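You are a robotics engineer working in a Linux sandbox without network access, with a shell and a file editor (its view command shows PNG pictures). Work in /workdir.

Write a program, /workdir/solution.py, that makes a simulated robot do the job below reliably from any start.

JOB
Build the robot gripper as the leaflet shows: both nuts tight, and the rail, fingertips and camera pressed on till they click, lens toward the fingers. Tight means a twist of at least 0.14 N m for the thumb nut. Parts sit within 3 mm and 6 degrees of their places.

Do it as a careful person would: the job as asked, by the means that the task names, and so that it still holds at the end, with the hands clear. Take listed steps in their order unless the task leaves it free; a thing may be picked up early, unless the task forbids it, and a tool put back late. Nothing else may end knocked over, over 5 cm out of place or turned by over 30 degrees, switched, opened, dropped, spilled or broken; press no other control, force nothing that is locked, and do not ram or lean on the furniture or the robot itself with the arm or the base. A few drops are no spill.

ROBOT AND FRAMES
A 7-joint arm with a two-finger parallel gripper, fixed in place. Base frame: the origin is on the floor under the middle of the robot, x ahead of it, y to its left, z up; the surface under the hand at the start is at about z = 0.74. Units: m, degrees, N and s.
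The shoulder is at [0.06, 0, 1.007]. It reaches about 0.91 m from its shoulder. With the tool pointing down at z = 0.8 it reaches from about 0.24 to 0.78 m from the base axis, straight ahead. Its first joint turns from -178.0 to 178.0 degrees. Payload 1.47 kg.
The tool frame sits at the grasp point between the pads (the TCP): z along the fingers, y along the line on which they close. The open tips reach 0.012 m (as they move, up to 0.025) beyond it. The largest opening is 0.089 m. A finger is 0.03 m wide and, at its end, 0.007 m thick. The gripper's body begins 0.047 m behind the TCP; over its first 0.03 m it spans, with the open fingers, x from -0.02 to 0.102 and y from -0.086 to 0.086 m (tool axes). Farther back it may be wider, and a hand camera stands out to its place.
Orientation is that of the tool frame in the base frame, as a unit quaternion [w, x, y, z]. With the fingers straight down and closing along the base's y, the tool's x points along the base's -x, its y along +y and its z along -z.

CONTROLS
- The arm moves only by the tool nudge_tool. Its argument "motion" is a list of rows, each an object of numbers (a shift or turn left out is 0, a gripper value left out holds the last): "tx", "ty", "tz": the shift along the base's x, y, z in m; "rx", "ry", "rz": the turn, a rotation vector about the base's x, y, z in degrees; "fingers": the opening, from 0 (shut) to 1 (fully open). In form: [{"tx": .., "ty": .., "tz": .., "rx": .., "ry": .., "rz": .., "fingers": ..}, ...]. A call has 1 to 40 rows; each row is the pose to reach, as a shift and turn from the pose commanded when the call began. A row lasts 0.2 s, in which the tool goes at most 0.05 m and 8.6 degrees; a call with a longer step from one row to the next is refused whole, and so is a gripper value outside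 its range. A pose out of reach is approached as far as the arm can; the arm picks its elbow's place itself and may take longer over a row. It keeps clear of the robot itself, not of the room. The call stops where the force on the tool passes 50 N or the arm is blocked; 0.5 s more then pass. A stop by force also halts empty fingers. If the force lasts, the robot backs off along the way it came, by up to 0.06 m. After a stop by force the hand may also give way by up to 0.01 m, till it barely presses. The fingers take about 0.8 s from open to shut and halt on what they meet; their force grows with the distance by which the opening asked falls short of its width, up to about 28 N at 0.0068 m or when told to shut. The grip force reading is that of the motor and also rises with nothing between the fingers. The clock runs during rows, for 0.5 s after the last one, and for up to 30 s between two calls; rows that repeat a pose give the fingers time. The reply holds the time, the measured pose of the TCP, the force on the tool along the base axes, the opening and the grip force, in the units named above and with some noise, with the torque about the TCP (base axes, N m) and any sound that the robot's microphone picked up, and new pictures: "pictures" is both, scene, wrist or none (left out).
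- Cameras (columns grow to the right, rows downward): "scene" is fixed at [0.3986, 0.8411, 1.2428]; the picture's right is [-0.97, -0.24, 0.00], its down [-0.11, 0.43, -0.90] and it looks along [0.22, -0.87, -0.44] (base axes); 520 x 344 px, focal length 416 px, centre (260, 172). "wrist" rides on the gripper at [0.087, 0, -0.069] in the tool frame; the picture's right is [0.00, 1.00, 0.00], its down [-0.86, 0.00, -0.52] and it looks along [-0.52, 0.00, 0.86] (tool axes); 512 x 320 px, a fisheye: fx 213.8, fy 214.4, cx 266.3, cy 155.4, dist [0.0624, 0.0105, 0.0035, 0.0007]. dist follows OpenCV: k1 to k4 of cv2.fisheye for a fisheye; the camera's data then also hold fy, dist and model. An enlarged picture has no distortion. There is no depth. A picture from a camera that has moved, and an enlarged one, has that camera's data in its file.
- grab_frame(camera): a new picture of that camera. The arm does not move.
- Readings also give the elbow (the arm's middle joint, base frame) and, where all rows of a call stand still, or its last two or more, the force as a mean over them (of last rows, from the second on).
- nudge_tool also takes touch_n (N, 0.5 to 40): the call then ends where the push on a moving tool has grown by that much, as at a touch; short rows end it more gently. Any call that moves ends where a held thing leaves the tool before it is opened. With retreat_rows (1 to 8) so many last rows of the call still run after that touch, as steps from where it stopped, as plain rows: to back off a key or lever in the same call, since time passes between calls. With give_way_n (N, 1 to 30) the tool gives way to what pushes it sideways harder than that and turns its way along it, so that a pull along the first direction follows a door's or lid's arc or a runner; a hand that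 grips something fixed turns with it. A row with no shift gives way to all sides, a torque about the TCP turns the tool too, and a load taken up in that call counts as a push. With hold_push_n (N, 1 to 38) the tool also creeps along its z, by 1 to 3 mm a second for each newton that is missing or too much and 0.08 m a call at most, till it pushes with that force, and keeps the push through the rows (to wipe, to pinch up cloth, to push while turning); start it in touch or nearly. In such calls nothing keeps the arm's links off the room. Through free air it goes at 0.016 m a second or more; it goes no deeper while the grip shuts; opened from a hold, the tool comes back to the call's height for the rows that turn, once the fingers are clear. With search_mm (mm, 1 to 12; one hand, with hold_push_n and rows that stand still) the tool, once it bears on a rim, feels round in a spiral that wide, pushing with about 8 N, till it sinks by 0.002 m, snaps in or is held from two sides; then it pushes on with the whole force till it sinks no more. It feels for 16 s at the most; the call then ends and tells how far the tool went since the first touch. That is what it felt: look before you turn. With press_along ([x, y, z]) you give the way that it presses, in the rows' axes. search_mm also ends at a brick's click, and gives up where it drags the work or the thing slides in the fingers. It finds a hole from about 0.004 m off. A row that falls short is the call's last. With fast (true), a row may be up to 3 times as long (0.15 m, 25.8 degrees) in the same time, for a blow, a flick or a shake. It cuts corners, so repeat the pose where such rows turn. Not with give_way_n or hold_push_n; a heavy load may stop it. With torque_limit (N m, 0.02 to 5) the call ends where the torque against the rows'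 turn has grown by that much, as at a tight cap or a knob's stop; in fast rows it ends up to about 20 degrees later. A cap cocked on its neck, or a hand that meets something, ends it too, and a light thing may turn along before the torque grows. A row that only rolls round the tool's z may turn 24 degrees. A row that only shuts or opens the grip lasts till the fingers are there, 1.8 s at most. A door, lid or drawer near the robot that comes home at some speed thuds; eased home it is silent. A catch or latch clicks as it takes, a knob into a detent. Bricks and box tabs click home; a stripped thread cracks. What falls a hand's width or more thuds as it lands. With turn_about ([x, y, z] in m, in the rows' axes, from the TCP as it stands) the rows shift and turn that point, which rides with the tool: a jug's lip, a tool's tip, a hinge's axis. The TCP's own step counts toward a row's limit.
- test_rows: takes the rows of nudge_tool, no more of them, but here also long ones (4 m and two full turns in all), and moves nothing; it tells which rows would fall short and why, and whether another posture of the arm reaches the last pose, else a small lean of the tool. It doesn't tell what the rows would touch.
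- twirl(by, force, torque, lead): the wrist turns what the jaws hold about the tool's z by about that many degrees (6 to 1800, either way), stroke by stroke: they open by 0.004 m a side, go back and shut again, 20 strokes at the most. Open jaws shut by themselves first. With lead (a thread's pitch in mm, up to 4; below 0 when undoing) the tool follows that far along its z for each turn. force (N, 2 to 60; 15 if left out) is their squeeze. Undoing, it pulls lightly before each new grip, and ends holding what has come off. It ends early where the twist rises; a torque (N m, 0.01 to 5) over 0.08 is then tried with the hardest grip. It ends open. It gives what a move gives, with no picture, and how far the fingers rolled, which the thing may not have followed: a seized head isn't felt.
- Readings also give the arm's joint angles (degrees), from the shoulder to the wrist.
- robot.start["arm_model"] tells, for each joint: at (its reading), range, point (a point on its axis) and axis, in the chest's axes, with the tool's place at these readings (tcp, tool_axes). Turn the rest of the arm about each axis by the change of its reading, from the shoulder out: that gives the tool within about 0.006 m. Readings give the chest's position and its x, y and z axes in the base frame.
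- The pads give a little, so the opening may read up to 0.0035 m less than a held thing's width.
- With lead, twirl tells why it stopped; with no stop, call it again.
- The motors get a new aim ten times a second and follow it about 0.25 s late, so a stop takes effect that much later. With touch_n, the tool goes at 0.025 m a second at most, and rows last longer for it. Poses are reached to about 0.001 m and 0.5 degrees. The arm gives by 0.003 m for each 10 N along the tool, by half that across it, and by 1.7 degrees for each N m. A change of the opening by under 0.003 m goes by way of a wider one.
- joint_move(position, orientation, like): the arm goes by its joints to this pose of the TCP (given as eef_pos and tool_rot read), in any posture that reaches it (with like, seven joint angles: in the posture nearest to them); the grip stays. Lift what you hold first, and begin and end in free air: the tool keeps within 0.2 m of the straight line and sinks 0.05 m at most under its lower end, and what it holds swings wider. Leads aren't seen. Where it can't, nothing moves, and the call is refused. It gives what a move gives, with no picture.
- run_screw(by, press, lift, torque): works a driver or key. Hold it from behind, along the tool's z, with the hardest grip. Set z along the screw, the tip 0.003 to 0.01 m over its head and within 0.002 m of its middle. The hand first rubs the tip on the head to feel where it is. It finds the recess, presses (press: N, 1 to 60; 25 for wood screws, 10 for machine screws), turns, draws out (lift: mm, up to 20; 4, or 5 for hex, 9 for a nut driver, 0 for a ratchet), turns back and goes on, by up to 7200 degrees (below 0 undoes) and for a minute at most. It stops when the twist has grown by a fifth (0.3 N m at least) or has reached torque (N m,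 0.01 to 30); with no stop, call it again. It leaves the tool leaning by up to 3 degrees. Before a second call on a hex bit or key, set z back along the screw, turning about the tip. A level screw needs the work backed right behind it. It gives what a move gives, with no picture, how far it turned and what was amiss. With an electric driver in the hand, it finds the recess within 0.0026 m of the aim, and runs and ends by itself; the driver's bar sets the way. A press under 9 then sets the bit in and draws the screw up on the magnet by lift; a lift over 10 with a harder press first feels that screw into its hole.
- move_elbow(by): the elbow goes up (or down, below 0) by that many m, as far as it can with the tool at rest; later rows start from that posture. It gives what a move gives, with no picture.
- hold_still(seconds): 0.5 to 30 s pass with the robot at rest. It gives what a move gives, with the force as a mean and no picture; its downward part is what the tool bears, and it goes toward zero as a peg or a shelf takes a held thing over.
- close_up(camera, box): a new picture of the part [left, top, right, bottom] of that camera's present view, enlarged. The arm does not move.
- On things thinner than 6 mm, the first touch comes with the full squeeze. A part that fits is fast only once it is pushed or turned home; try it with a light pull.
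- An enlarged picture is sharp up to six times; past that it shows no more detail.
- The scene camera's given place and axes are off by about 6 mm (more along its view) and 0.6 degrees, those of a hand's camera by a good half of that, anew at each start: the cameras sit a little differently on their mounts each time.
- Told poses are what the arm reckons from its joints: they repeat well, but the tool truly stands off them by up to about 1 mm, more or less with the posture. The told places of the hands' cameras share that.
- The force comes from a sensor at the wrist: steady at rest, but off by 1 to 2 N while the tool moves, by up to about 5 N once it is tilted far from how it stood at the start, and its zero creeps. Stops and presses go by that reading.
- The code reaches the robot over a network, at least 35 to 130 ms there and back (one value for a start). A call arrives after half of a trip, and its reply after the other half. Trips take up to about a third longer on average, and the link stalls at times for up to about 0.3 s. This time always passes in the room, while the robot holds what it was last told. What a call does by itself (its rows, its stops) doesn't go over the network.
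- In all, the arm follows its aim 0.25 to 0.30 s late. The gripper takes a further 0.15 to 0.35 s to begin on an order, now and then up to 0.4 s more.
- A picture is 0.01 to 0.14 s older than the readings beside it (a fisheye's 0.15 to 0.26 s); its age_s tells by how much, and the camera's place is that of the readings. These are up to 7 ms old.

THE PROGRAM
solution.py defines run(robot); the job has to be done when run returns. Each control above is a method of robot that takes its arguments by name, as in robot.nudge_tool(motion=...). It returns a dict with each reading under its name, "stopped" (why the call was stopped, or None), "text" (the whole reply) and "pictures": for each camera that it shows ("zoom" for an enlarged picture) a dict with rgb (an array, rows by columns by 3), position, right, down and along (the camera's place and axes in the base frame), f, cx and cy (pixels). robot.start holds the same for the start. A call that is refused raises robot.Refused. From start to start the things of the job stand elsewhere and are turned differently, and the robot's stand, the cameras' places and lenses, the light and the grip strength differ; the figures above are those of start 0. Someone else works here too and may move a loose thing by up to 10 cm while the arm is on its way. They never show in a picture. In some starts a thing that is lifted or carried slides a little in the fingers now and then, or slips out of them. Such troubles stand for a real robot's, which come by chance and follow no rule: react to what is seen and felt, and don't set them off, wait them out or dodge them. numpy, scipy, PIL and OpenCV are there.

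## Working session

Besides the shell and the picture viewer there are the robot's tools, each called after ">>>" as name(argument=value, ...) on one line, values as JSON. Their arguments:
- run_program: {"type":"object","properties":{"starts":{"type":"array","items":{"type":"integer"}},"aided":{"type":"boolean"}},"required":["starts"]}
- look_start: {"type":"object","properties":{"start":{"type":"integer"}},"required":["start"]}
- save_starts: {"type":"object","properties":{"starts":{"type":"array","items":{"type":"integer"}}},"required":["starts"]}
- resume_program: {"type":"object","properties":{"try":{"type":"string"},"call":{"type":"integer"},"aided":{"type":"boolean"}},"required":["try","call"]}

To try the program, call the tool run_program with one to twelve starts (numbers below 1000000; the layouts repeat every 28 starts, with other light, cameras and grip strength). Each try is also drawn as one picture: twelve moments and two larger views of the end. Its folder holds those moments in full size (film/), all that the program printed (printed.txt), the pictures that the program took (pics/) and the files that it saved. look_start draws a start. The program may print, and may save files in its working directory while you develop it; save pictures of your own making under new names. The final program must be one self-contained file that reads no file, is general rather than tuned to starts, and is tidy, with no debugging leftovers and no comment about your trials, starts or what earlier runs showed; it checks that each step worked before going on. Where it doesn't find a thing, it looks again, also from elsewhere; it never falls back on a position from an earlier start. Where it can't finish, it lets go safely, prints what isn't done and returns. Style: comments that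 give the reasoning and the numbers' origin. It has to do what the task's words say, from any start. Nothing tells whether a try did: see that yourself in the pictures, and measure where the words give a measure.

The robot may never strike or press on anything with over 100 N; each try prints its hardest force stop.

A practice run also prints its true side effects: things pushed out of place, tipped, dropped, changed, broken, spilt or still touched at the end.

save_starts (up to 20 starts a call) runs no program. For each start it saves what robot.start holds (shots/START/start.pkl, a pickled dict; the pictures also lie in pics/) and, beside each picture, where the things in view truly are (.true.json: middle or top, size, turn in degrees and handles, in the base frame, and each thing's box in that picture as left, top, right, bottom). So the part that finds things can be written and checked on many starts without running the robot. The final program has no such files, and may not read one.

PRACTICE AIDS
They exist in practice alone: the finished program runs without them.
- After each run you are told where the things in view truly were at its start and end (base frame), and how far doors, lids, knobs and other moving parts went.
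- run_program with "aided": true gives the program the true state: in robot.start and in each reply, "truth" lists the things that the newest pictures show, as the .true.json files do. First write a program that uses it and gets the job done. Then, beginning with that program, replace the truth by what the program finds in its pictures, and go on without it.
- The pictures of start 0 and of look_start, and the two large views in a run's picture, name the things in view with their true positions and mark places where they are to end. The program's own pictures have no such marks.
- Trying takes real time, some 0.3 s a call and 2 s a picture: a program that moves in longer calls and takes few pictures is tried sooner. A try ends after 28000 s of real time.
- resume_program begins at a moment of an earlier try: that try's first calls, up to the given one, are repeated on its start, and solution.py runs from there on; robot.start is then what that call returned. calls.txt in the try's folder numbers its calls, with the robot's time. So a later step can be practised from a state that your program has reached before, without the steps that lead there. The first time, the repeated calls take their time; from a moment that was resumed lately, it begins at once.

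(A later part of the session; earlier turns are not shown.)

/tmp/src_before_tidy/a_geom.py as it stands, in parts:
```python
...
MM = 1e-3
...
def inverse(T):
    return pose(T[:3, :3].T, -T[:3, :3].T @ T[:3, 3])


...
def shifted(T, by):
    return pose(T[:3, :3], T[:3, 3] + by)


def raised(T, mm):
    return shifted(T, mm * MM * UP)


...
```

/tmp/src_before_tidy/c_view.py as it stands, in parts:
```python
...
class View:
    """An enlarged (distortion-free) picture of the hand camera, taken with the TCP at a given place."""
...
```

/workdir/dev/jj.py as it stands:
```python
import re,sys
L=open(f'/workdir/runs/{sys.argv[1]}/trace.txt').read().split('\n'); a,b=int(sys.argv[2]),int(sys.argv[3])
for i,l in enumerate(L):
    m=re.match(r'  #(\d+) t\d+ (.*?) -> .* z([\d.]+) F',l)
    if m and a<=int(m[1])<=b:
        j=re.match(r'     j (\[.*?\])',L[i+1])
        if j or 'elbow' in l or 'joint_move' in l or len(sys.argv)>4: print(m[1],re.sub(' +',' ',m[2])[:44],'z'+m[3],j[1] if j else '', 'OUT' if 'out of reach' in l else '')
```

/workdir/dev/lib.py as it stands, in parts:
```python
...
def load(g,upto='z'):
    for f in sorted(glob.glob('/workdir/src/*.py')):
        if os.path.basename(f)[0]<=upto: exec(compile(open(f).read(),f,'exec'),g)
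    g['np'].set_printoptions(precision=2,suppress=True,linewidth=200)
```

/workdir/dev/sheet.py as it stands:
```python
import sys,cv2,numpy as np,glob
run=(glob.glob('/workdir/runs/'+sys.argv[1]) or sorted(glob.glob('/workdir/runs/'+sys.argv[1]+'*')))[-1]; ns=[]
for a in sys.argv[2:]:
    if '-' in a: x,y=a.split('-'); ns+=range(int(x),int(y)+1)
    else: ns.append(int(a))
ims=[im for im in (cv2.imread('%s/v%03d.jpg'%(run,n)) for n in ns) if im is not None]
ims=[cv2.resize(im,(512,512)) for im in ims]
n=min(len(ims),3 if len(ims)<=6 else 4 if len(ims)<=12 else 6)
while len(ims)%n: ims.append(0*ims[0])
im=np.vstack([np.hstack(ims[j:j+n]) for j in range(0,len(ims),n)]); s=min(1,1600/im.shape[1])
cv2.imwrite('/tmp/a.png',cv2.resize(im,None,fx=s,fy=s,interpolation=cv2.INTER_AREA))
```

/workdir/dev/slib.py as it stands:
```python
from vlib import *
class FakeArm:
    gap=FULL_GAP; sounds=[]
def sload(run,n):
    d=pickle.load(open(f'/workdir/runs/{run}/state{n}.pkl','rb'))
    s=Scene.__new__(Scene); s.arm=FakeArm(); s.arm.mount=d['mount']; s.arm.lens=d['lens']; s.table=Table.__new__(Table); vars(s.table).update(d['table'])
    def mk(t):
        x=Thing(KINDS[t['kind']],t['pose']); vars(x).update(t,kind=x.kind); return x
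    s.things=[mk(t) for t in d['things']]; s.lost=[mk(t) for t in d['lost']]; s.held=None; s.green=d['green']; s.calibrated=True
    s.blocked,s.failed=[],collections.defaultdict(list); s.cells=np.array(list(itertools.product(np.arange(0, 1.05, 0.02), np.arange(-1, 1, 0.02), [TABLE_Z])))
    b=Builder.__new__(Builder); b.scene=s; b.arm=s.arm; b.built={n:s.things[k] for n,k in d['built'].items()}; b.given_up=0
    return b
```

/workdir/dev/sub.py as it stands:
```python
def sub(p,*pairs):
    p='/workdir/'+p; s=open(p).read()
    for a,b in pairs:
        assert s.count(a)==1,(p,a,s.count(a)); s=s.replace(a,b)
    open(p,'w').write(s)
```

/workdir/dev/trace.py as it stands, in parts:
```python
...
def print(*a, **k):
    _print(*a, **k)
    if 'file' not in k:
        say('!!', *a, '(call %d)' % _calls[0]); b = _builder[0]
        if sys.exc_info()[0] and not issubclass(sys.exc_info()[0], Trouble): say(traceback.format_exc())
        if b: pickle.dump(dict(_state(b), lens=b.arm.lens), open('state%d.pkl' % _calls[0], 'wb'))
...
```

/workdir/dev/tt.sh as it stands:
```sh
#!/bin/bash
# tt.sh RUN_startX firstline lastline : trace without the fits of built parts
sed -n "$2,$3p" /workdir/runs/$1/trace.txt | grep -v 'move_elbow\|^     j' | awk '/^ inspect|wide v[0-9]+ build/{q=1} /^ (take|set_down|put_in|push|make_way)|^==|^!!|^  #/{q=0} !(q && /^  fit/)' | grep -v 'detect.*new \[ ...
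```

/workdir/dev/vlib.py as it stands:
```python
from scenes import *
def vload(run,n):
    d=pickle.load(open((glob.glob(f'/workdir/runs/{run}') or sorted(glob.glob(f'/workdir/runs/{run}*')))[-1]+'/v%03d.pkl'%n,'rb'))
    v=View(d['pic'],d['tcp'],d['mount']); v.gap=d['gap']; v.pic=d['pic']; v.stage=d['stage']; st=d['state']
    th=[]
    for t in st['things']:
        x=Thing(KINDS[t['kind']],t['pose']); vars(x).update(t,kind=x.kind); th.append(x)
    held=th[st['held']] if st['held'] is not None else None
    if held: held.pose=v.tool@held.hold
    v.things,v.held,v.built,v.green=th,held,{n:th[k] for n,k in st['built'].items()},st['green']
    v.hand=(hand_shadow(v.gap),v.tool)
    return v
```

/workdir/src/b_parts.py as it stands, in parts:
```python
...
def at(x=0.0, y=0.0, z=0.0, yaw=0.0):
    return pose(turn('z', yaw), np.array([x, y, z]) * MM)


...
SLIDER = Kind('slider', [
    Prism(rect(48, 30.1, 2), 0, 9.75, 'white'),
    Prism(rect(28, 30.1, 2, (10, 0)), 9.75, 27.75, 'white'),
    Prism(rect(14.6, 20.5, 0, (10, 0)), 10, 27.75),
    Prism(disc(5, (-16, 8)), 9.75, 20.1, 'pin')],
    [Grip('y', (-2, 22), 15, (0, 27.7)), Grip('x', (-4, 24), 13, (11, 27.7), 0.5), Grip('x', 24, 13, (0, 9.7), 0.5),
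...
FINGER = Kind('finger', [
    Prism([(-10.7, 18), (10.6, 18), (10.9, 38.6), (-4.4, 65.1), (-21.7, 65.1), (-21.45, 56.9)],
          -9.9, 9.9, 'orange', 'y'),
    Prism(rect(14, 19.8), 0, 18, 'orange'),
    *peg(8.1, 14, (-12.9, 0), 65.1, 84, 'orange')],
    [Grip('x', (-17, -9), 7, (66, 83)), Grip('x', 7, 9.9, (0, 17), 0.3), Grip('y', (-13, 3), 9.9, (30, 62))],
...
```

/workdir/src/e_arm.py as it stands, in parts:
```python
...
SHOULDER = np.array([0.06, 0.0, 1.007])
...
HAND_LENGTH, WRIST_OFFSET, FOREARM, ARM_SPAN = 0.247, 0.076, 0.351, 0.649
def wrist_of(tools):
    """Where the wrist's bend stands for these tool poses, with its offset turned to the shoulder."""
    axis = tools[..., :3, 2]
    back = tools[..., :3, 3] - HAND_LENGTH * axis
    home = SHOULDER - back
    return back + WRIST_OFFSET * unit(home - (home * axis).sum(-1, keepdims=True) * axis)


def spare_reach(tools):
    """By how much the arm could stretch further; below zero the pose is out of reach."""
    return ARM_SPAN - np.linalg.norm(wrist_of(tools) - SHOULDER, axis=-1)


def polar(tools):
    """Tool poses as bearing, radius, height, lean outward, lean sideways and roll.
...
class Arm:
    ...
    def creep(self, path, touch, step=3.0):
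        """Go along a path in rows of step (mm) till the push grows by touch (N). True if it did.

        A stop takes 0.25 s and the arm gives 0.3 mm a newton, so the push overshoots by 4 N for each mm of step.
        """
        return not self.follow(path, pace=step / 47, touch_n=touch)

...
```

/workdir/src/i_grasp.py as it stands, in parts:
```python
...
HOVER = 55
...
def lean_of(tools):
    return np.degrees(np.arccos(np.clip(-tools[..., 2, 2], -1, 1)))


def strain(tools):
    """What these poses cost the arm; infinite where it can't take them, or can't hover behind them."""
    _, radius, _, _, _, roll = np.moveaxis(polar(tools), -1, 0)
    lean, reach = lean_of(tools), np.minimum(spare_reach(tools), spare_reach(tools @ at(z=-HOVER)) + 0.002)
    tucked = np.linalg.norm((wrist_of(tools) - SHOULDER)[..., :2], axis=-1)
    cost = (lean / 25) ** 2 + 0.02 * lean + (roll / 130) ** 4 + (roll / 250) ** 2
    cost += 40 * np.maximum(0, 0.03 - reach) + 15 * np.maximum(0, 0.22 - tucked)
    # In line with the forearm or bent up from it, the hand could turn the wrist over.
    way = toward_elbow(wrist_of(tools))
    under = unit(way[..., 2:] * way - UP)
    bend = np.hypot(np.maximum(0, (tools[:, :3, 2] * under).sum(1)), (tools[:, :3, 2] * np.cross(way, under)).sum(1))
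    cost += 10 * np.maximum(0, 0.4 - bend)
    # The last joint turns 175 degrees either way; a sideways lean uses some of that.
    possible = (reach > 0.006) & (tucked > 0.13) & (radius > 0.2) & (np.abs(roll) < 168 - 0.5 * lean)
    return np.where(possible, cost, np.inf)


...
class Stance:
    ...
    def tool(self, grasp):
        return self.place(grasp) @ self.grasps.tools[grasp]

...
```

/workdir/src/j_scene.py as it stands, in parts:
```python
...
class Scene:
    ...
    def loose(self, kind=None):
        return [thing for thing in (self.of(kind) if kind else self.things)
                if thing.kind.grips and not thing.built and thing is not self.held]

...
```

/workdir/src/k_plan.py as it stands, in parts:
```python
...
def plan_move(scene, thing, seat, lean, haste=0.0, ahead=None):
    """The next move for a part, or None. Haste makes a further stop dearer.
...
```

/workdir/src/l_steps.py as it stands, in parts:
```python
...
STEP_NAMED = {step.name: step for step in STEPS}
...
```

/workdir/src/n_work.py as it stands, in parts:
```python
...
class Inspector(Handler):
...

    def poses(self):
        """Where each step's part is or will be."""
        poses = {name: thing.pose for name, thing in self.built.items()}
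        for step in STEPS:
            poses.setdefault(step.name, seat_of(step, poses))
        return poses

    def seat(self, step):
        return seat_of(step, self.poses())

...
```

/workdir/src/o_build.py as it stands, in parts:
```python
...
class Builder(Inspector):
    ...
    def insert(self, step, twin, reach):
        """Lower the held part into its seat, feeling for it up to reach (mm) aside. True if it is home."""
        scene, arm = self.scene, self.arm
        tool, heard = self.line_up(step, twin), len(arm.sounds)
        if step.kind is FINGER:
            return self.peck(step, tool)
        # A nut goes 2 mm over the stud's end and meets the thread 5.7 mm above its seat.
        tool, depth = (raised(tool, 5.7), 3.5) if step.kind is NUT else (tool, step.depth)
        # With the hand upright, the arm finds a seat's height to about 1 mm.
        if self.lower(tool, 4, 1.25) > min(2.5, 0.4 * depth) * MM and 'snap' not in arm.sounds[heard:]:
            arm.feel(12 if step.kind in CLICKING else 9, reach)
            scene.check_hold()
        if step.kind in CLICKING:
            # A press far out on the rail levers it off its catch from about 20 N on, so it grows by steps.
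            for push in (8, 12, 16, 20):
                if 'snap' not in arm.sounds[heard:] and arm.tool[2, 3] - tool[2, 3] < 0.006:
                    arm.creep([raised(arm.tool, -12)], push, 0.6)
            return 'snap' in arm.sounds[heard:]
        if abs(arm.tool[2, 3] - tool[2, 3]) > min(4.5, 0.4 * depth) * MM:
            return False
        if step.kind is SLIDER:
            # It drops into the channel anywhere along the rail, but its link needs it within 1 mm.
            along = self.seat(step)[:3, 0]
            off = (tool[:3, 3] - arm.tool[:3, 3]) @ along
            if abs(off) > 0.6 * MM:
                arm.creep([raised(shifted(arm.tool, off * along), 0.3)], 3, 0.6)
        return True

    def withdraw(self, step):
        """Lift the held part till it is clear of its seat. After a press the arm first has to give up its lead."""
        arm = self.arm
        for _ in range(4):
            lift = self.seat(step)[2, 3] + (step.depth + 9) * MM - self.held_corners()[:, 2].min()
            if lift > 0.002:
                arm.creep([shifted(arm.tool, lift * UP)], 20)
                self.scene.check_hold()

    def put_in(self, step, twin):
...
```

```bash
cd /workdir && grep -n '^!!\|^== first finger ' runs/024_start107/trace.txt; a=$(grep -n '^== first finger ' runs/024_start107/trace.txt | head -1 | cut -d: -f1); W=190 dev/tt.sh 024_start107 $a $((a+130)) | grep -v REFUSED
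```

```text
331:== first finger  try 0 (call 194) cpu 42
347:== first finger  try 1 (call 206) cpu 43
356:!! At the first finger: the finger slid in the fingers. (call 212)
364:!! While setting a part down: the finger met something where it was to be set down. (call 215)
392:== first finger  try 2 (call 231) cpu 53
408:!! At the first finger: the arm fell short of its goal. (call 238)
426:== first finger  try 3 (call 242) cpu 56
442:!! At the first finger: the arm fell short of its goal. (call 249)
459:== first finger  try 4 (call 253) cpu 57
647:!! At the second fingertip: the fingertip left the fingers. (call 323)
758:!! At the camera: the camera left the fingers. (call 383)
832:!! The gripper is built. (call 411)
== first finger try 0 (call 194) cpu 42
 take finger cost15.6 w8 lean55 tcp[-13 19.8 92.32]
 #195 t680 13r d[-236 -333.8 -73.3] f0.19 -> went[-236.4 -333.8 -73.7] z800.7 F[0.5 0.1 2] gap17.3
 wide v60 finger: share 0.85 n185 d[-0.4 0 0] r[0 0 0]
 #197 t683 14r d[22.3 39.7 -31.4] touch_n=4 -> went[22.7 40.4 -31] z769.7 F[0.4 0.2 1.6] gap17.3
 #198 t684 1r d[0 0 0] f0.00 -> went[-0.1 -0.1 0] z769.7 F[0.2 0.2 1.5] gap7.9
 set_down 
 #199 t689 21r d[278.9 325.5 86.4] -> went[278.9 325.1 86] z855.7 F[-0.8 0.9 -2.1] gap7.9
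 fit v61 finger: share 0.94 n123 d[0.2 -0.2 -0.1] r[-0.8 0 0.1]
 wide v61 finger: share 0.94 n123 d[1.3 -0.4 -1] r[-0.9 -1 0.1]
 #201 t692 12r d[0.5 -0.2 -20.9] touch_n=3 -> went[0.3 -0.3 -20.5] z835.2 F[-0.7 0.7 -2.1] gap7.9
 #202 t695 31r d[0.1 0.1 -18] touch_n=2 -> went[0.4 -0.2 -2.4] z832.8 F[-0.6 0.9 -1.1] gap7.9 STOP row 9: touch
 #203 t699 20r d[-8.5 0 1] touch_n=2 -> went[-6 0.3 1.3] z834.1 F[-0.4 0.8 -2.4] gap7.9 STOP row 17: touch
 #204 t701 11r d[0 0 -5] touch_n=2 -> went[0.3 0.1 -1.1] z833.0 F[-0.8 0.8 -1] gap7.9 STOP row 8: touch
 #205 t702 1r d[0 0 0] f0.19 -> went[-0.1 -0.1 0] z833.0 F[-0.8 0.8 -1.9] gap17.3
 #206 t703 3r d[0.4 19.8 28.8] -> went[0.6 20 29.1] z862.1 F[-0.6 0.7 -2.1] gap17.3
== first finger try 1 (call 206) cpu 43
 take finger cost-0.4 w20 lean0 tcp[-5 0 69.19]
 #207 t708 15r d[7.7 -39.4 2.3] f0.32 -> went[7.1 -39.9 2] z864.1 F[-0.2 0.3 -0.2] gap29.2
 wide v62 finger: share 0.94 n197 d[-0.2 -0.1 0] r[-0.1 0.7 0.2]
 #209 t712 14r d[0.2 0 -55] touch_n=4 -> went[0.4 -0.1 -55.6] z808.5 F[-0.4 0.1 0.2] gap29.2
 #210 t713 1r d[0 0 0] f0.00 -> went[0.1 -0.1 0.1] z808.6 F[-0.2 0.2 0] gap20.0
 #211 t715 7r d[0 -0.3 18.6] touch_n=15 -> went[0.5 0.2 19.3] z827.9 F[-0.1 0.1 -0.6] gap20.0
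 put_in first finger 
 #212 t720 18r d[-57 -105 98.6] -> went[-57.8 -104.8 98.3] z926.2 F[-0.2 0.4 -0.6] gap14.4
!! At the first finger: the finger slid in the fingers. (call 212)
 put_aside 
 set_down 
 #213 t723 13r d[-94.1 -129.6 -65.6] -> went[-93.7 -130.4 -65.8] z860.4 F[0.2 0.3 -0.2] gap14.4
 fit v63 finger: share 0.25 n28 d[0.8 0.3 0] r[-0.7 -0.7 0.3]
 wide v63 finger: share 0.63 n67 d[-4.4 0.4 9.4] r[-1 7.1 0.6]
 wide v63 finger: share 0.73 n79 d[-2.9 0.2 9.5] r[-1.4 2.5 0.7]
 #215 t731 40r d[6.6 -3.7 -36.3] touch_n=3 -> went[6.9 -3.1 -27.1] z833.3 F[0.1 0.4 0.3] gap14.0 STOP row 37: touch
!! While setting a part down: the finger met something where it was to be set down. (call 215)
 set_down 
 #216 t733 6r d[-83.9 -17.5 36.8] -> went[-85.1 -17.9 36.6] z869.9 F[0 0.4 0.1] gap14.0
 #217 t738 25r d[0.3 0.1 -48.9] touch_n=3 -> went[1.7 0.3 -36.9] z833.0 F[-0.2 0.2 0.6] gap14.0 STOP row 21: touch
 #218 t740 1r d[0 0 0] f0.26 -> went[0 0 0] z833.0 F[-0.3 0.3 0] gap23.2
 #219 t741 3r d[0 0.1 35] -> went[-0.4 0.3 35.4] z868.4 F[-0.1 0.3 0.1] gap23.2
 #220 t743 6r d[-69.7 39.2 109.9] f1.00 -> went[-69.9 39.1 108.6] z977.0 F[-0.8 0.3 -0.4] gap88.7
 detect(1 scans): new ['finger r0.33 z752 up[1 0 0.2]']; missing []
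 #222 t745 6r d[66.4 -18.3 -123.7] f1.00 -> went[66.3 -18.1 -123] z854.0 F[-0.1 0.1 0.2] gap88.7
 #224 t747 9r d[-35 -34.9 0] f1.00 -> went[-35.1 -35.4 0] z854.0 F[-0.1 0.2 -0.1] gap88.7
 #226 t752 21r d[0.4 70.1 0] f1.00 -> went[0.7 70.7 0.3] z854.3 F[0 0.4 -0.1] gap88.7
 #228 t760 32r d[-35.1 -34.9 -0.1] f1.00 -> went[-35.2 -35 -0.2] z854.1 F[0 0.3 0] gap88.7
 examine finger reach 0.04 v65-68: share 0.86 at [364.84 -139.88 751.89] up [0.97 0 0.25] flat
 inspect all
 #230 t772 23r d[213.8 194.5 48.6] f1.00 -> went[213.9 194.7 48.2] z902.3 F[-0.1 0.3 0] gap88.7
 wide v69 build: share 0.83 n1135 d[0 -0.7 -0.1] r[0 0 0.1]
== first finger try 2 (call 231) cpu 53
 take finger cost9.1 w20 lean56 tcp[10.03 0 52.2]
 #232 t778 11r d[-223.7 -168.4 -102.3] f0.32 -> went[-205.6 -164.2 -90.3] z812.0 F[-1 0.8 -1.3] gap29.2 {'out of reach, approached as far as the arm can': "row 9 (row 9: the arm would meet t
 #233 t782 8r d[0 0 248] -> went[-0.7 0.3 248.5] z1060.5 F[-0.4 0.6 -0.5] gap29.2
 #234 t786 joint_move position=[0.432350952381461, -0.14613270770302936, 1.06] orientation=[0.0, 0.9825673974220935, -0.185906722641151, 0.0] like=[-21.428001772760854, -15, 0, 115, 0, 80, 0
 #235 t790 10r d[-111.7 31.8 -259.5] f0.32 -> went[-96.5 26.6 -212.4] z847.4 F[-0.8 1 -1.1] gap29.2 {'out of reach, approached as far as the arm can': "row 8 (row 8: the arm would meet the r
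 #236 t792 8r d[0 0 212.6] -> went[-0.1 -0.5 212.1] z1059.5 F[-0.4 0.8 -0.8] gap29.2
 #237 t797 joint_move position=[0.4272778323833599, -0.15845186600283562, 1.06] orientation=[0.0, 0.9793351267463043, -0.20224418290967008, 0.0] like=[-23.336447016217893, -15, 0, 115, 0, 80
 #238 t800 10r d[-107 43.9 -259.9] f0.32 -> went[-92.5 37.7 -213.8] z846.4 F[-1 1 -1.2] gap29.2 {'out of reach, approached as far as the arm can': "row 8 (row 8: the arm would meet the robot
!! At the first finger: the arm fell short of its goal. (call 238)
 inspect all
 #239 t803 8r d[0 0 213.6] -> went[0.1 -0.7 213.2] z1059.6 F[-0.2 0.7 -0.5] gap29.2
 #240 t808 joint_move position=[0.42664330207748735, -0.1599146304805047, 1.06] orientation=[0.0, 0.978930093314563, -0.20419567185212525, 0.0] like=[-23.56483700550131, -15, 0, 115, 0, 80, 
 #241 t811 9r d[117 214.4 -157.4] f1.00 -> went[117.1 214.9 -157.4] z902.7 F[-0.1 0.6 -0.1] gap88.4
 wide v70 build: share 0.87 n1199 d[0 0 -0.3] r[0 0 0]
== first finger try 3 (call 242) cpu 56
 take finger cost9.2 w20 lean56 tcp[7.12 0 61.77]
 #243 t817 11r d[-231.7 -163.4 -102.9] f0.32 -> went[-202.3 -157.4 -86.2] z816.5 F[-0.7 1.1 -1] gap29.2 {'out of reach, approached as far as the arm can': "row 9 (row 9: the arm would meet t
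 #244 t820 8r d[0 0 243.5] -> went[-0.4 0.4 243] z1059.5 F[-0.5 0.8 -0.4] gap29.2
 #245 t825 joint_move position=[0.43591346750897375, -0.13670795494549598, 1.06] orientation=[0.0, 0.9848308658781046, -0.17351704704086812, 0.0] like=[-19.984741908784454, -15, 0, 115, 0, 8
 #246 t828 10r d[-124.2 28.3 -260.1] f0.32 -> went[-103.9 22.8 -207.3] z852.6 F[-0.7 1.3 -1.5] gap29.2 {'out of reach, approached as far as the arm can': "row 8 (row 8: the arm would meet th
 #247 t832 8r d[0 0 207.4] -> went[-0.9 0.6 206.9] z1059.5 F[-0.7 1 -0.5] gap29.2
 #248 t836 joint_move position=[0.42888087192304297, -0.1546832322176376, 1.06] orientation=[0.0, 0.9803576336744686, -0.19722806619798394, 0.0] like=[-22.74982099959709, -15, 0, 115, 0, 80,
 #249 t840 10r d[-116.8 46.3 -260.1] f0.32 -> went[-97.5 39.4 -204.8] z855.1 F[-0.7 1.5 -1.2] gap29.2 {'out of reach, approached as far as the arm can': "row 7 (row 7: the arm would meet the
!! At the first finger: the arm fell short of its goal. (call 249)
 inspect all
 #250 t842 8r d[0 0 204.9] -> went[0.5 -0.7 204.4] z1059.5 F[-0.7 0.8 -0.7] gap29.2
 #251 t848 joint_move position=[0.4279941834963024, -0.15678099665740658, 1.06] orientation=[0.0, 0.979792186828604, -0.20001817574816047, 0.0] like=[-23.0760438055609, -15, 0, 115, 0, 80, 0
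 #252 t850 9r d[115.7 211.2 -157.3] f1.00 -> went[116 211.7 -157.5] z902.5 F[-0.3 0.5 0.1] gap88.7
 wide v71 build: share 0.89 n1213 d[0 0.6 -0.4] r[0 0 0]
== first finger try 4 (call 253) cpu 57
 take finger cost9.5 w20 lean26 tcp[10.02 0 58.6]
 #254 t855 9r d[-210 -176.2 -82.2] f0.32 -> went[-210.2 -177.1 -81.8] z820.7 F[-0.6 1.1 -0.9] gap28.4
```

```bash
cd /workdir && grep -n '#232 \|#235 ' runs/024_start107/trace.txt | cut -c1-420; python dev/jj.py 024_start107 231 250 | cut -c1-140; grep -h "would meet" runs/*/trace.txt | grep -o "(row[^)]*)" | sed 's/row [0-9]*//' | sort | uniq -c; grep -l "would meet" runs/*/trace.txt; cat > /tmp/t6.py <<'E'
import sys; sys.path.insert(0,'/workdir/dev')
from slib import *
b=sload('024_start107',231); s=b.scene
step=STEP_NAMED['first finger']
for th in s.loose(FINGER):
    m=plan_move(s,th,b.seat(step),step.lean,2)
    for T in (m.tool,m.tool@at(z=-HOVER)):
        print(m.cost,polar(T).round(2),(wrist_of(T)-SHOULDER).round(3), (T[:3,3]-HAND_LENGTH*T[:3,2]-SHOULDER).round(3),strain(T[None]))
E
python /tmp/t6.py
```

```text
394:  #232 t778 11r d[-223.7 -168.4 -102.3] f0.32  -> went[-205.6 -164.2  -90.3] z812.0 F[-1.   0.8 -1.3] gap29.2 {'out of reach, approached as far as the arm can': "row 9 (row 9: the arm would meet the robot's body; short by 0.005 m and 1.0 degrees)"}
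400:  #235 t790 10r d[-111.7   31.8 -259.5] f0.32  -> went[ -96.5   26.6 -212.4] z847.4 F[-0.8  1.  -1.1] gap29.2 {'out of reach, approached as far as the arm can': "row 8 (row 8: the arm would meet the robot's body; short by 0.026 m and 5.0 degrees)"}
232 11r d[-223.7 -168.4 -102.3] f0.32  z812.0 [13.0, -33.2, -52.4, 180.1, -159.5, 32.8, 138.5] OUT
233 8r d[ 0. 0. 248.]  z1060.5 [-70.4, -38.4, 23.1, 132.5, -147.7, -58.9, 148.9] 
234 joint_move position=[0.432350952381461, -0.1 z1059.8 [-23.3, -15.5, 1.8, 117.7, 0.2, 77.7, -0.2] 
235 10r d[-111.7 31.8 -259.5] f0.32  z847.4 [-2.9, -41.5, -42.8, 178.9, -139.2, 18.9, 115.0] OUT
236 8r d[ -0. 0. 212.6]  z1059.5 [-71.7, -38.3, 23.0, 132.7, -147.9, -58.2, 148.3] 
237 joint_move position=[0.4272778323833599, -0. z1060.2 [-22.7, -15.4, -0.3, 117.6, -0.4, 77.9, 0.5] 
238 10r d[-107. 43.9 -259.9] f0.32  z846.4 [-2.2, -41.9, -44.5, 179.1, -140.0, 19.6, 114.8] OUT
239 8r d[ 0. 0. 213.6]  z1059.6 [-72.8, -38.1, 23.6, 132.3, -147.8, -58.6, 147.8] 
240 joint_move position=[0.42664330207748735, -0 z1060.1 [-20.9, -15.5, -2.2, 117.7, -0.7, 77.7, 0.5] 
243 11r d[-231.7 -163.4 -102.9] f0.32  z816.5 [12.5, -34.5, -50.9, 179.0, -153.5, 28.9, 132.4] OUT
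244 8r d[ 0. -0. 243.5]  z1059.5 [-71.7, -39.0, 24.7, 132.6, -146.3, -59.7, 147.5] 
245 joint_move position=[0.43591346750897375, -0 z1059.9 [-17.3, -15.5, -2.3, 117.8, -0.6, 77.6, 0.8] 
246 10r d[-124.2 28.3 -260.1] f0.32  z852.6 [-7.9, -43.0, -38.5, 179.8, -132.3, 15.6, 108.3] OUT
247 8r d[ 0. 0. 207.4]  z1059.5 [-72.2, -39.5, 22.9, 133.4, -147.3, -59.3, 146.9] 
248 joint_move position=[0.42888087192304297, -0 z1059.9 [-21.5, -15.3, -1.2, 117.5, -0.1, 77.9, 0.1] 
249 10r d[-116.8 46.3 -260.1] f0.32  z855.1 [-8.8, -44.0, -38.4, 180.2, -130.4, 15.6, 105.9] OUT
250 8r d[ 0. 0. 204.9]  z1059.5 [-71.7, -38.7, 22.7, 132.9, -148.1, -59.1, 148.1] 
      1 (: the arm would meet the robot's body; short by 0.004 m and 1.0 degrees)
      1 (: the arm would meet the robot's body; short by 0.005 m and 1.0 degrees)
      1 (: the arm would meet the robot's body; short by 0.017 m and 4.0 degrees)
      2 (: the arm would meet the robot's body; short by 0.026 m and 5.0 degrees)
      1 (: the arm would meet the robot's body; short by 0.034 m and 7.0 degrees)
runs/024_start107/trace.txtTraceback (most recent call last):
  File "/tmp/t6.py", line 7, in <module>
    for T in (m.tool,m.tool@at(z=-HOVER)):
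              ^^^^^^
AttributeError: 'NoneType' object has no attribute 'tool'
```

```bash
cd /workdir && sed -i 's/    for T in (m.tool,m.tool@at(z=-HOVER)):/    for T in (m.tool,m.tool@at(z=-HOVER)) if m else ():/' /tmp/t6.py && python /tmp/t6.py; cat > /tmp/t7.py <<'E'
import sys; sys.path.insert(0,'/workdir/dev')
from slib import *
rows=[]
for f in glob.glob('/workdir/runs/02[0-4]_start*/v*.pkl'):
    d=pickle.load(open(f,'rb'))
    if not d['stage'].startswith(('take','set_down','put_in')): continue
    v=View(d['pic'],d['tcp'],d['mount']); T=v.tool
    back=T[:3,3]-HAND_LENGTH*T[:3,2]-SHOULDER
    rows.append((np.hypot(*(wrist_of(T)-SHOULDER)[:2]),np.linalg.norm(back),lean_of(T),f[14:]))
rows.sort()
for r in rows[:14]: print('%.3f %.3f %.0f %s'%r)
E
python /tmp/t7.py
```

```text
9.118627355950405 [-24.54   0.33   0.77  55.45  -5.82  -5.99] [ 0.1  -0.1  -0.08] [ 0.12 -0.03 -0.1 ] [9.09]
9.118627355950405 [-23.58   0.28   0.8   55.34  -6.74  -6.94] [ 0.06 -0.08 -0.05] [ 0.09 -0.01 -0.07] [inf]
0.115 0.182 55 023_start86/v070.pkl
0.119 0.184 55 024_start108/v075.pkl
0.121 0.187 55 020_start24/v090.pkl
0.125 0.197 26 024_start107/v072.pkl
0.127 0.208 55 022_start73/v077.pkl
0.127 0.208 55 024_start129/v057.pkl
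0.132 0.185 50 020_start14/v073.pkl
0.133 0.186 50 022_start70/v046.pkl
0.138 0.225 0 023_start85/v081.pkl
0.147 0.195 55 023_start104/v145.pkl
0.149 0.302 18 023_start88/v035.pkl
0.150 0.302 18 022_start65/v193.pkl
0.150 0.302 18 020_start25/v052.pkl
0.150 0.302 18 023_start88/v022.pkl
```

```bash
cd /workdir/dev && python - <<'E'
from sub import sub
sub('src/i_grasp.py',("""    lean, reach = lean_of(tools), np.minimum(spare_reach(tools), spare_reach(tools @ at(z=-HOVER)) + 0.002)
    tucked = np.linalg.norm((wrist_of(tools) - SHOULDER)[..., :2], axis=-1)
    cost = (lean / 25) ** 2 + 0.02 * lean + (roll / 130) ** 4 + (roll / 250) ** 2
    cost += 40 * np.maximum(0, 0.03 - reach) + 15 * np.maximum(0, 0.22 - tucked)
""","""    lean, hovers = lean_of(tools), tools @ at(z=-HOVER)
    reach = np.minimum(spare_reach(tools), spare_reach(hovers) + 0.002)
    # Within about 0.11 m of the first joint's axis, the wrist would meet the robot's own body.
    tucked = np.linalg.norm((wrist_of(hovers) - SHOULDER)[..., :2], axis=-1)
    cost = (lean / 25) ** 2 + 0.02 * lean + (roll / 130) ** 4 + (roll / 250) ** 2
    cost += 40 * np.maximum(0, 0.03 - reach) + 15 * np.maximum(0, 0.2 - tucked)
"""),("(tucked > 0.13)","(tucked > 0.115)"))
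sub('src/n_work.py',("""    def poses(self):
        \"\"\"Where each step's part is or will be.\"\"\"
        poses = {name: thing.pose for name, thing in self.built.items()}
""","""    def poses(self, square=False):
        \"\"\"Where each step's part is or will be; or where it would be, were each in the very middle of its seat.\"\"\"
        poses = {name: thing.pose for name, thing in self.built.items() if name == 'foot' or not square}
"""))
sub('src/o_build.py',("""        if step.kind is SLIDER:
            # It drops into the channel anywhere along the rail, but its link needs it within 1 mm.
            along = self.seat(step)[:3, 0]
            off = (tool[:3, 3] - arm.tool[:3, 3]) @ along
            if abs(off) > 0.6 * MM:
                arm.creep([raised(shifted(arm.tool, off * along), 0.3)], 3, 0.6)
        return True
""","""        if step.kind is SLIDER:
            self.square_up(step, twin)
        return True

    def square_up(self, step, twin):
        \"\"\"Bring the held slider, which is in the channel, to its true place over the foot.

        It drops in anywhere along the rail, but its link needs it within 1 mm. And feeling for the channel may
        have turned the rail, whose play and the servo's add up to 3 degrees. The slider takes it back.
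        \"\"\"
        arm, poses = self.arm, self.poses(square=True)
        tool = poses[step.name] @ twin @ inverse(self.scene.held.hold)
        tool[2, 3] = arm.tool[2, 3] + 0.3 * MM
        if math.dist(tool[:2, 3], arm.tool[:2, 3]) > 0.8 * MM and not arm.creep([tool], 3, 0.6):
            for name, thing in self.built.items():
                thing.pose = poses[name]
"""))
E
cd ..; cat dev/trace.py | sed -n 1,200p | grep -n "UNTIL" ; ./mk.sh runs/024_start110/state108.pkl 10; grep -n "def setdefault\|poses()" src/*.py
```

```text
133:if UNTIL < 99: Builder.steps_left = lambda self: [step for step in STEPS[:UNTIL] if step.name not in self.built]
src/n_work.py:28:        return seat_of(step, self.poses())
src/n_work.py:143:        scene, arm, poses = self.scene, self.arm, self.poses()
src/o_build.py:182:        poses = self.poses()
```

>>> resume_program(try="024_start110", call=108)

```text
start 110: the program ran to its end; ended at 926 s after 196 calls; force stops 0; side effects: none; picture: runs/025_start110/film.png
truly, at the start (base frame, m): mounting foot middle [0.625, -0.245, 0.755], turned -90.0 degrees; palm housing middle [0.49, -0.16, 0.758], turned 91.0 degrees; servo motor middle [0.691, -0.114, 0.767], turned 62.0 degrees; servo crank middle [0.613, 0.152, 0.75], turned -58.0 degrees; finger slider middle [0.404, -0.507, 0.754], turned -105.0 degrees; drive link middle [0.673, -0.418, 0.744], turned 148.0 degrees; gripper finger middle [0.744, -0.222, 0.75], turned -29.0 degrees; finger slider middle [0.638, -0.49, 0.754], turned -80.0 degrees; drive link middle [0.636, -0.368, 0.744], turned -9.0 degrees; gripper finger middle [0.46, -0.393, 0.75], turned -172.0 degrees; camera post middle [0.757, -0.508, 0.791], turned -95.0 degrees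; thumb nut middle [0.593, 0.03, 0.747], turned 102.0 degrees; thumb nut middle [0.708, 0.018, 0.747], turned -94.0 degrees; slide rail middle [0.776, 0.098, 0.748], turned 9.0 degrees; rubber fingertip middle [0.464, -0.639, 0.756], turned -54.0 degrees; rubber fingertip middle [0.581, -0.472, 0.756], turned 137.0 degrees
truly, at the end (base frame, m): mounting foot middle [0.625, -0.245, 0.755], turned -91.0 degrees; palm housing middle [0.64, -0.246, 0.774], turned -91.0 degrees; servo motor middle [0.624, -0.245, 0.789], turned 89.0 degrees; servo crank middle [0.624, -0.245, 0.813], turned -91.0 degrees; finger slider middle [0.623, -0.307, 0.816], turned -91.0 degrees; drive link middle [0.637, -0.268, 0.816], turned -103.0 degrees; gripper finger middle [0.744, -0.222, 0.75], turned -29.0 degrees; finger slider middle [0.626, -0.184, 0.816], turned 89.0 degrees; drive link middle [0.611, -0.222, 0.816], turned -104.0 degrees; gripper finger middle [0.46, -0.393, 0.75], turned -172.0 degrees; camera post middle [0.757, -0.508, 0.791], turned -95.0 degrees; thumb nut middle [0.624, -0.307, 0.769], turned 51.0 degrees; thumb nut middle [0.625, -0.183, 0.769], turned -130.0 degrees; slide rail middle [0.625, -0.245, 0.8], turned -92.0 degrees; rubber fingertip middle [0.464, -0.639, 0.756], turned -54.0 degrees; rubber fingertip middle [0.581, -0.472, 0.756], turned 137.0 degrees
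At the first slider: not to be seen in place: first slider.
At the first slider: not to be seen in place: first slider.
At the first slider: not to be seen in place: first slider.
The gripper is built.
```

```bash
cd /workdir; grep -n '^!!\|^==' runs/025_start110/trace.txt; W=190 dev/tt.sh 025_start110 1 110 | cut -c1-170
```

```text
1:== first slider  try 0 (call 108) cpu 1
125:!! At the first slider: not to be seen in place: first slider. (call 131)
157:== first slider  try 1 (call 147) cpu 14
272:!! At the first slider: not to be seen in place: first slider. (call 172)
302:== first slider  try 2 (call 187) cpu 35
419:!! At the first slider: not to be seen in place: first slider. (call 211)
440:== first slider  try 3 (call 226) cpu 51
478:== second slider  try 0 (call 241) cpu 53
492:== second slider  try 1 (call 251) cpu 54
529:== first link  try 0 (call 265) cpu 56
555:== second link  try 0 (call 278) cpu 58
569:== second link  try 1 (call 288) cpu 58
627:!! The gripper is built. (call 304)
== first slider try 0 (call 108) cpu 1
 take slider cost0.3 w30 lean0 tcp[10 0 38.57]
 #109 t500 16r d[-224.1 -271.7 -30.5] f0.44 -> went[-224.3 -272.2 -30.5] z833.6 F[0.6 0 -0.2] gap38.8
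 wide v1 slider: share 0.92 n209 d[0.2 -1.2 -0] r[0 0 -0.1]
 #111 t504 14r d[-1.2 0.2 -55] touch_n=4 -> went[-1 0.8 -54.8] z778.8 F[0.8 0.1 -0.2] gap38.8
 #112 t506 1r d[0 0 0] f0.00 -> went[0.1 -0.1 0.1] z778.9 F[0.2 -0.1 -0.1] gap29.9
 put_in first slider 
 #113 t509 12r d[222.6 201.4 95.8] -> went[222.7 201.8 96.2] z875.1 F[0.6 -0.2 -0.9] gap29.9
 wide v2 build: share 0.66 n299 d[0.3 -0.5 -0.4] r[0 0 -0.5]
 wide v2 slider: share 0.90 n108 d[0.2 -0.1 -0.2] r[-0.2 0.3 -0.3]
 #115 t510 2r d[-0.8 -1 -18.3] -> went[-1.1 -1.3 -19.3] z855.8 F[0.6 0 -0.3] gap29.9
 wide v3 build: share 0.74 n330 d[-0.2 0 -0.6] r[0 0 -0]
 wide v3 slider: share 0.96 n115 d[0.5 0 -0.6] r[-0.3 -0.1 -0]
 #117 t512 1r d[0 -0.1 -4.1] -> went[0.2 0 -3.9] z851.9 F[0.6 0 -0.4] gap29.9
 #118 t514 12r d[0 0 -14.9] touch_n=4 -> went[0.1 -0.4 -5.9] z846.0 F[0.3 0.1 -0.6] gap29.9 STOP row 8: touch
 #119 t532 3r d[0 0 0] push=9 search_mm=3 -> went[0.9 5.6 -5.3] z840.7 F[-6.3 -2.4 8.7] gap29.9 {'since': [0.0009, 0.0053, -0.0001]}
 #120 t533 12r d[-0.1 -5.6 0.3] touch_n=3 -> went[-0.2 0.3 0] z840.7 F[-0.6 0 0.6] gap29.9 STOP row 4: touch
 #121 t534 1r d[0 0 0] f0.44 -> went[0 0 0] z840.7 F[0 0 -0.2] gap39.3
 #122 t536 3r d[0.6 0.3 35] -> went[0.9 0.3 34.5] z875.2 F[0.4 0.2 -0.1] gap39.3
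 inspect first slider
 wide v4 build: share 0.63 n499 d[-0.4 -0.6 -0.9] r[0 0 -0.3]
 #124 t540 12r d[-31.1 3.7 27.1] f1.00 -> went[-31 3.4 27.6] z902.8 F[0.7 0 -0.4] gap88.7
 wide v5 build: share 0.59 n528 d[-0.6 0.5 -0.8] r[0 0 0]
 #126 t542 9r d[30.3 29.7 -0] f1.00 -> went[30.5 30 -0.3] z902.5 F[0.3 0 -0.3] gap88.7
 wide v6 build: share 0.68 n632 d[0.1 -0.2 -0.7] r[0 0 0.1]
 #128 t548 21r d[-0.8 -60 0] f1.00 -> went[-0.8 -59.9 0.4] z902.9 F[0.7 0 -0.4] gap88.7
 wide v7 build: share 0.58 n404 d[-0.8 -0.2 0.3] r[0 0 0.1]
 #130 t556 32r d[30.3 29.6 -0.1] f1.00 -> went[30.6 29.6 0.1] z903.0 F[-0.2 -0.1 -0.3] gap88.7
```

```bash
cd /workdir && python dev/sheet.py 025_start110 2-9; W=190 dev/tt.sh 025_start110 125 530 | cut -c1-170 | grep -v "^ #.*f1.00 ->" | head -110
```

```text
!! At the first slider: not to be seen in place: first slider. (call 131)
 examine slider reach 0.11 v11-14: share 0.81 at [623.56 -300.72 814.9] up [0 0 1] tilted
 inspect all
 wide v15 build: share 0.73 n614 d[-0.1 0.8 0.1] r[0 0 0]
== first slider try 1 (call 147) cpu 14
 take slider cost-0.6 w30 lean0 tcp[10 0 38.57]
 #148 t600 12r d[28.8 -65.4 0.5] f0.44 -> went[29.6 -64.9 1.6] z895.3 F[0.3 0 0.2] gap38.4
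 wide v16 slider: share 0.95 n194 d[-0.2 0 -0.3] r[-0.3 0 0.2]
 #150 t603 14r d[0.3 0.2 -55.4] touch_n=4 -> went[-0.1 0.3 -56.1] z839.2 F[0.7 -0.3 -0.1] gap38.4
 #151 t605 1r d[0 0 0] f0.00 -> went[-0.5 0 0.2] z839.4 F[-1.5 0.1 0.8] gap29.9
 #152 t606 4r d[-0.2 0.4 10.5] touch_n=15 -> went[0.4 0.5 10.6] z850.0 F[0.3 -0.1 -0.7] gap29.9
 put_in first slider 
 #153 t608 3r d[-0.6 -5.7 24.3] -> went[-0.6 -5.6 25] z875.0 F[0.4 0 -0.6] gap29.9
 wide v17 build: share 0.72 n325 d[0.3 -0.3 -0.3] r[0 0 -0.1]
 wide v17 slider: share 0.88 n105 d[1 -0.2 -1.5] r[-0.6 0.2 -0.1]
 #155 t609 2r d[-0.6 -1 -18.4] -> went[-0.4 -0.8 -19.4] z855.6 F[0.3 -0.1 -0.4] gap29.9
 wide v18 build: share 0.79 n348 d[-0.2 -0.1 -0.1] r[0 0 -0.1]
 wide v18 slider: share 0.94 n111 d[1.1 0.1 -1.2] r[-0.5 -0.1 0.2]
 #157 t610 2r d[0 0.2 -4.9] -> went[-0.8 -0.3 -5.1] z850.5 F[0.4 -0.2 -0.6] gap29.9
 #158 t613 12r d[0.1 0 -14.9] touch_n=4 -> went[0.4 -0.1 -5] z845.5 F[0.1 -0.1 0.8] gap29.9 STOP row 8: touch
 #159 t618 3r d[0 0 0] push=9 search_mm=3 -> went[-0.3 6 -6.3] z839.2 F[0.3 0.1 1] gap29.9 STOP row 3: SANK {'since': [-0.0007, 0.0063, -0.0061]}
 #160 t621 11r d[2.1 -5.9 0.3] touch_n=3 -> went[1 -2.3 0] z839.2 F[-0.2 -0.1 0.3] gap29.9 STOP row 8: touch
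 #161 t622 1r d[0 0 0] f0.44 -> went[0.1 0.1 0.1] z839.3 F[0.1 0.2 -0.1] gap39.3
 #162 t623 3r d[0 0.2 35.1] -> went[-0.1 0.3 35.8] z875.1 F[0.1 0.1 0] gap39.3
 inspect first slider
 wide v19 build: share 0.66 n517 d[0 -0.4 0.1] r[0 0 0.1]
 wide v20 build: share 0.69 n607 d[-0.5 0.8 0.1] r[0 0 0]
 wide v21 build: share 0.73 n684 d[0.3 -0.4 -0.3] r[0 0 0.1]
 wide v22 build: share 0.70 n475 d[-0.7 0 -0.3] r[0 0 0.2]
 wide v23 build: share 0.64 n546 d[0.6 -0.4 0.5] r[0 0 0.1]
!! At the first slider: not to be seen in place: first slider. (call 172)
 examine slider reach 0.11 v26-29: share 0.79 at [623.54 -303.18 815.02] up [0 0 1] tilted
 inspect all
 wide v30 build: share 0.72 n596 d[-0.2 0.6 -0.1] r[0 0 -0.1]
== first slider try 2 (call 187) cpu 35
 take slider cost-1.6 w30 lean0 tcp[10 0 38.57]
 #188 t696 12r d[28.9 -67.7 0.6] f0.44 -> went[28.7 -67.6 0] z894.0 F[0.3 0 0] gap39.3
 wide v31 slider: share 0.94 n214 d[0 0 -0.2] r[-0.5 -0.1 0.3]
 #190 t700 14r d[0.5 0.1 -55] touch_n=4 -> went[0.3 -0.3 -55.5] z838.5 F[0.2 -0.1 0.1] gap39.3
 #191 t702 1r d[0 0 0] f0.00 -> went[-0.4 -0.1 0.1] z838.6 F[-0.3 -0.3 0.3] gap29.9
 #192 t703 4r d[-0.4 -0.2 9.1] touch_n=15 -> went[0.3 -0.1 9.3] z847.9 F[0.4 -0.4 -0.2] gap29.9
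 put_in first slider 
 #193 t704 3r d[-0.3 -3.2 24.4] -> went[-0.3 -3.2 24.9] z872.8 F[-0.2 -0.3 -0.1] gap29.9
 wide v32 build: share 0.71 n324 d[0 -0.3 -0.7] r[0 0 -0]
 wide v32 slider: share 0.89 n104 d[1.3 -0.1 -1.7] r[-0.2 0.2 -0.4]
 #195 t706 2r d[-0.4 -0.6 -18.2] -> went[-0.1 -0.5 -18.9] z853.9 F[-0.2 0 -0.4] gap29.9
 wide v33 build: share 0.78 n347 d[-0.2 -0.3 -0.8] r[0 0 -0.1]
 wide v33 slider: share 0.97 n113 d[1.7 0.1 -1.7] r[-0.4 -0.2 0.4]
 #197 t707 1r d[-0.4 0 -4.2] -> went[-0.5 0.1 -4] z849.9 F[0.2 -0.2 0.1] gap29.9
 #198 t710 12r d[-0.1 0 -15] touch_n=4 -> went[0.4 -0.4 -5.3] z844.6 F[0.3 -0.3 1.1] gap29.9 STOP row 9: touch
 #199 t715 3r d[0 0 0] push=9 search_mm=3 -> went[-0.3 6.4 -6.1] z838.5 F[0 -0.5 1.4] gap29.9 STOP row 3: SANK {'since': [-0.0005, 0.0065, -0.0061]}
 #200 t716 11r d[1.4 -6.3 0.3] touch_n=3 -> went[0.1 -0.5 0.1] z838.6 F[0.1 -0.5 0.4] gap29.9 STOP row 5: touch
 #201 t718 1r d[0 0 0] f0.44 -> went[0 0.1 -0.1] z838.5 F[0.1 -0.3 -0.2] gap39.3
 #202 t719 3r d[0.1 0.1 34.9] -> went[0.2 0.3 34.8] z873.3 F[0.1 -0.1 0.2] gap39.3
 inspect first slider
 wide v34 build: share 0.70 n534 d[-0.7 0.4 -0.9] r[0 0 0.1]
 wide v35 build: share 0.70 n621 d[-0.9 0.3 -0.3] r[0 0 0]
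 wide v36 build: share 0.73 n681 d[0.6 -0.4 -0.4] r[0 0 0.1]
 wide v37 build: share 0.67 n458 d[-0.6 0.1 -0.2] r[0 0 0.1]
 wide v38 build: share 0.69 n586 d[1 -0.8 0.5] r[0 0 0.1]
!! At the first slider: not to be seen in place: first slider. (call 211)
 examine slider reach 0.11 v41-44: share 0.81 at [623.04 -301.72 814.92] up [0 0 1] tilted
 inspect all
 wide v45 build: share 0.76 n636 d[-0.6 0.5 -0.4] r[0 0 -0.1]
== first slider try 3 (call 226) cpu 51
 take slider cost-1.6 w30 lean0 tcp[10 0 38.57]
 #227 t784 12r d[28.1 -65.9 0.4] f0.44 -> went[27.8 -65.3 0.9] z895.3 F[-0.2 -0.1 0.3] gap39.3
 wide v46 slider: share 0.94 n214 d[-0.1 0.1 0.3] r[-0.2 0 0.4]
 #229 t788 14r d[0.4 0 -54.9] touch_n=4 -> went[0.5 -0.2 -55.5] z839.8 F[0.4 -0.3 0.3] gap39.3
 #230 t790 1r d[0 0 0] f0.00 -> went[0 0 0.3] z840.1 F[-0.2 -0.2 0.5] gap29.9
 #231 t791 4r d[0 0.1 9.3] touch_n=15 -> went[-0.2 -0.5 8.6] z848.7 F[0.2 -0.2 -0.5] gap29.9
 put_in first slider 
 #232 t792 3r d[-0.4 -4.5 24.5] -> went[-0.2 -4.6 25.3] z874.0 F[0.1 0.1 -0.3] gap29.9
 wide v47 build: share 0.70 n310 d[0.4 -0.3 -0.9] r[0 0 -0]
 wide v47 slider: share 0.91 n106 d[0.8 -0.1 -1.4] r[-0.4 0.5 -0.3]
 #234 t794 2r d[-0.4 -1.2 -18.3] -> went[-0.4 -0.3 -19.6] z854.4 F[0.2 -0.4 -0.3] gap29.9
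 wide v48 build: share 0.78 n347 d[-0.8 0.4 -0.6] r[0 0 -0]
 wide v48 slider: share 0.94 n111 d[1.3 0 -1.2] r[-0.6 -0.5 0.3]
 #236 t796 2r d[0.3 0.8 -4] -> went[0.3 -0.1 -2.7] z851.7 F[0.3 0 -0.3] gap29.9
 #237 t798 13r d[0 0.1 -15.1] touch_n=4 -> went[-0.1 0.5 -11.4] z840.3 F[0.3 -0.4 0.6] gap29.9 STOP row 12: touch
 #238 t801 12r d[1.8 -0.2 0.3] touch_n=3 -> went[0.6 -0.1 -0.1] z840.2 F[-0.4 -0.6 0.2] gap29.9 STOP row 11: touch
 #239 t802 1r d[0 0 0] f0.44 -> went[0 0 0.1] z840.3 F[0.4 -0.3 0.3] gap39.3
 #240 t804 3r d[-0.1 -0.2 35.1] -> went[-0.2 -0.3 34.8] z875.1 F[0.4 -0.2 -0.1] gap39.3
 inspect first slider
 wide v49 build: share 0.76 n596 d[-0.5 0.3 -0.9] r[0 0 0.4]
== second slider try 0 (call 241) cpu 53
 take slider cost6.2 w30 lean15 tcp[3.44 0 38.34]
 #242 t807 7r d[14.7 -163.1 -43.8] f0.44 -> went[14.7 -163.2 -44.6] z830.5 F[0.3 -0.2 0.1] gap39.3
 wide v50 slider: share 0.91 n188 d[0.1 -1.2 -0] r[0 0 0.2]
 #244 t811 14r d[1.2 -14.3 -52.9] touch_n=4 -> went[1.6 -14.3 -52.1] z778.4 F[-0.1 0 0.4] gap39.3
 #245 t812 1r d[0 0 0] f0.00 -> went[0.2 0.3 0] z778.4 F[0.5 0 0.5] gap29.9
 set_down 
 #246 t816 17r d[-155.5 254.4 24] -> went[-155.3 254 23.4] z801.8 F[0.3 -0.4 0.2] gap29.9
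 fit v51 slider: share 0.79 n137 d[-0.4 0 0] r[0.2 1.3 0.1]
 wide v51 slider: share 0.82 n143 d[-0.5 0 0.1] r[0.4 1.3 0.2]
 #248 t820 14r d[0.6 0.1 -20.6] touch_n=3 -> went[0.2 0.3 -20.3] z781.5 F[0.5 -0.1 0.5] gap29.9
 #249 t822 30r d[0 0 -18] touch_n=2 -> went[0.3 -0.1 -2.5] z779.0 F[-0.1 0.1 0.3] gap29.9 STOP row 7: touch
 #250 t823 1r d[0 0 0] f0.44 -> went[0 -0.1 0.1] z779.1 F[0.2 -0.2 0.3] gap39.3
 #251 t824 3r d[-8.6 -0.1 34] -> went[-8.9 -0.3 34.1] z813.2 F[0.5 0 0] gap39.3
== second slider try 1 (call 251) cpu 54
 take slider cost-0.2 w30 lean0 tcp[10 0 38.57]
 #252 t827 5r d[14.3 0.2 20.5] f0.44 -> went[13.9 0.3 20.5] z833.7 F[0.4 -0.1 0.2] gap39.3
 wide v52 slider: share 0.93 n212 d[0.5 0.1 -0] r[0 0 -0.3]
 #254 t830 14r d[0.6 0 -55] touch_n=4 -> went[0.9 0.6 -55.4] z778.3 F[0.3 0.1 0.2] gap39.3
 #255 t832 1r d[0 0 0] f0.00 -> went[0 -0.1 0.3] z778.6 F[0.3 -0.1 0.9] gap29.9
 put_in second slider 
 #256 t836 17r d[136.5 64 95.1] -> went[136.9 63.9 95] z873.6 F[0.3 -0.2 -0.2] gap29.9
 wide v53 build: share 0.73 n405 d[-1.2 -0.5 -0.3] r[0 0 -0]
 wide v53 slider: share 0.93 n115 d[-0.3 0 -0.2] r[0.4 1.1 0.7]
 #258 t838 2r d[-0.5 2 -18.1] -> went[-0.7 1.6 -18.1] z855.5 F[0 -0.1 0] gap29.9
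```

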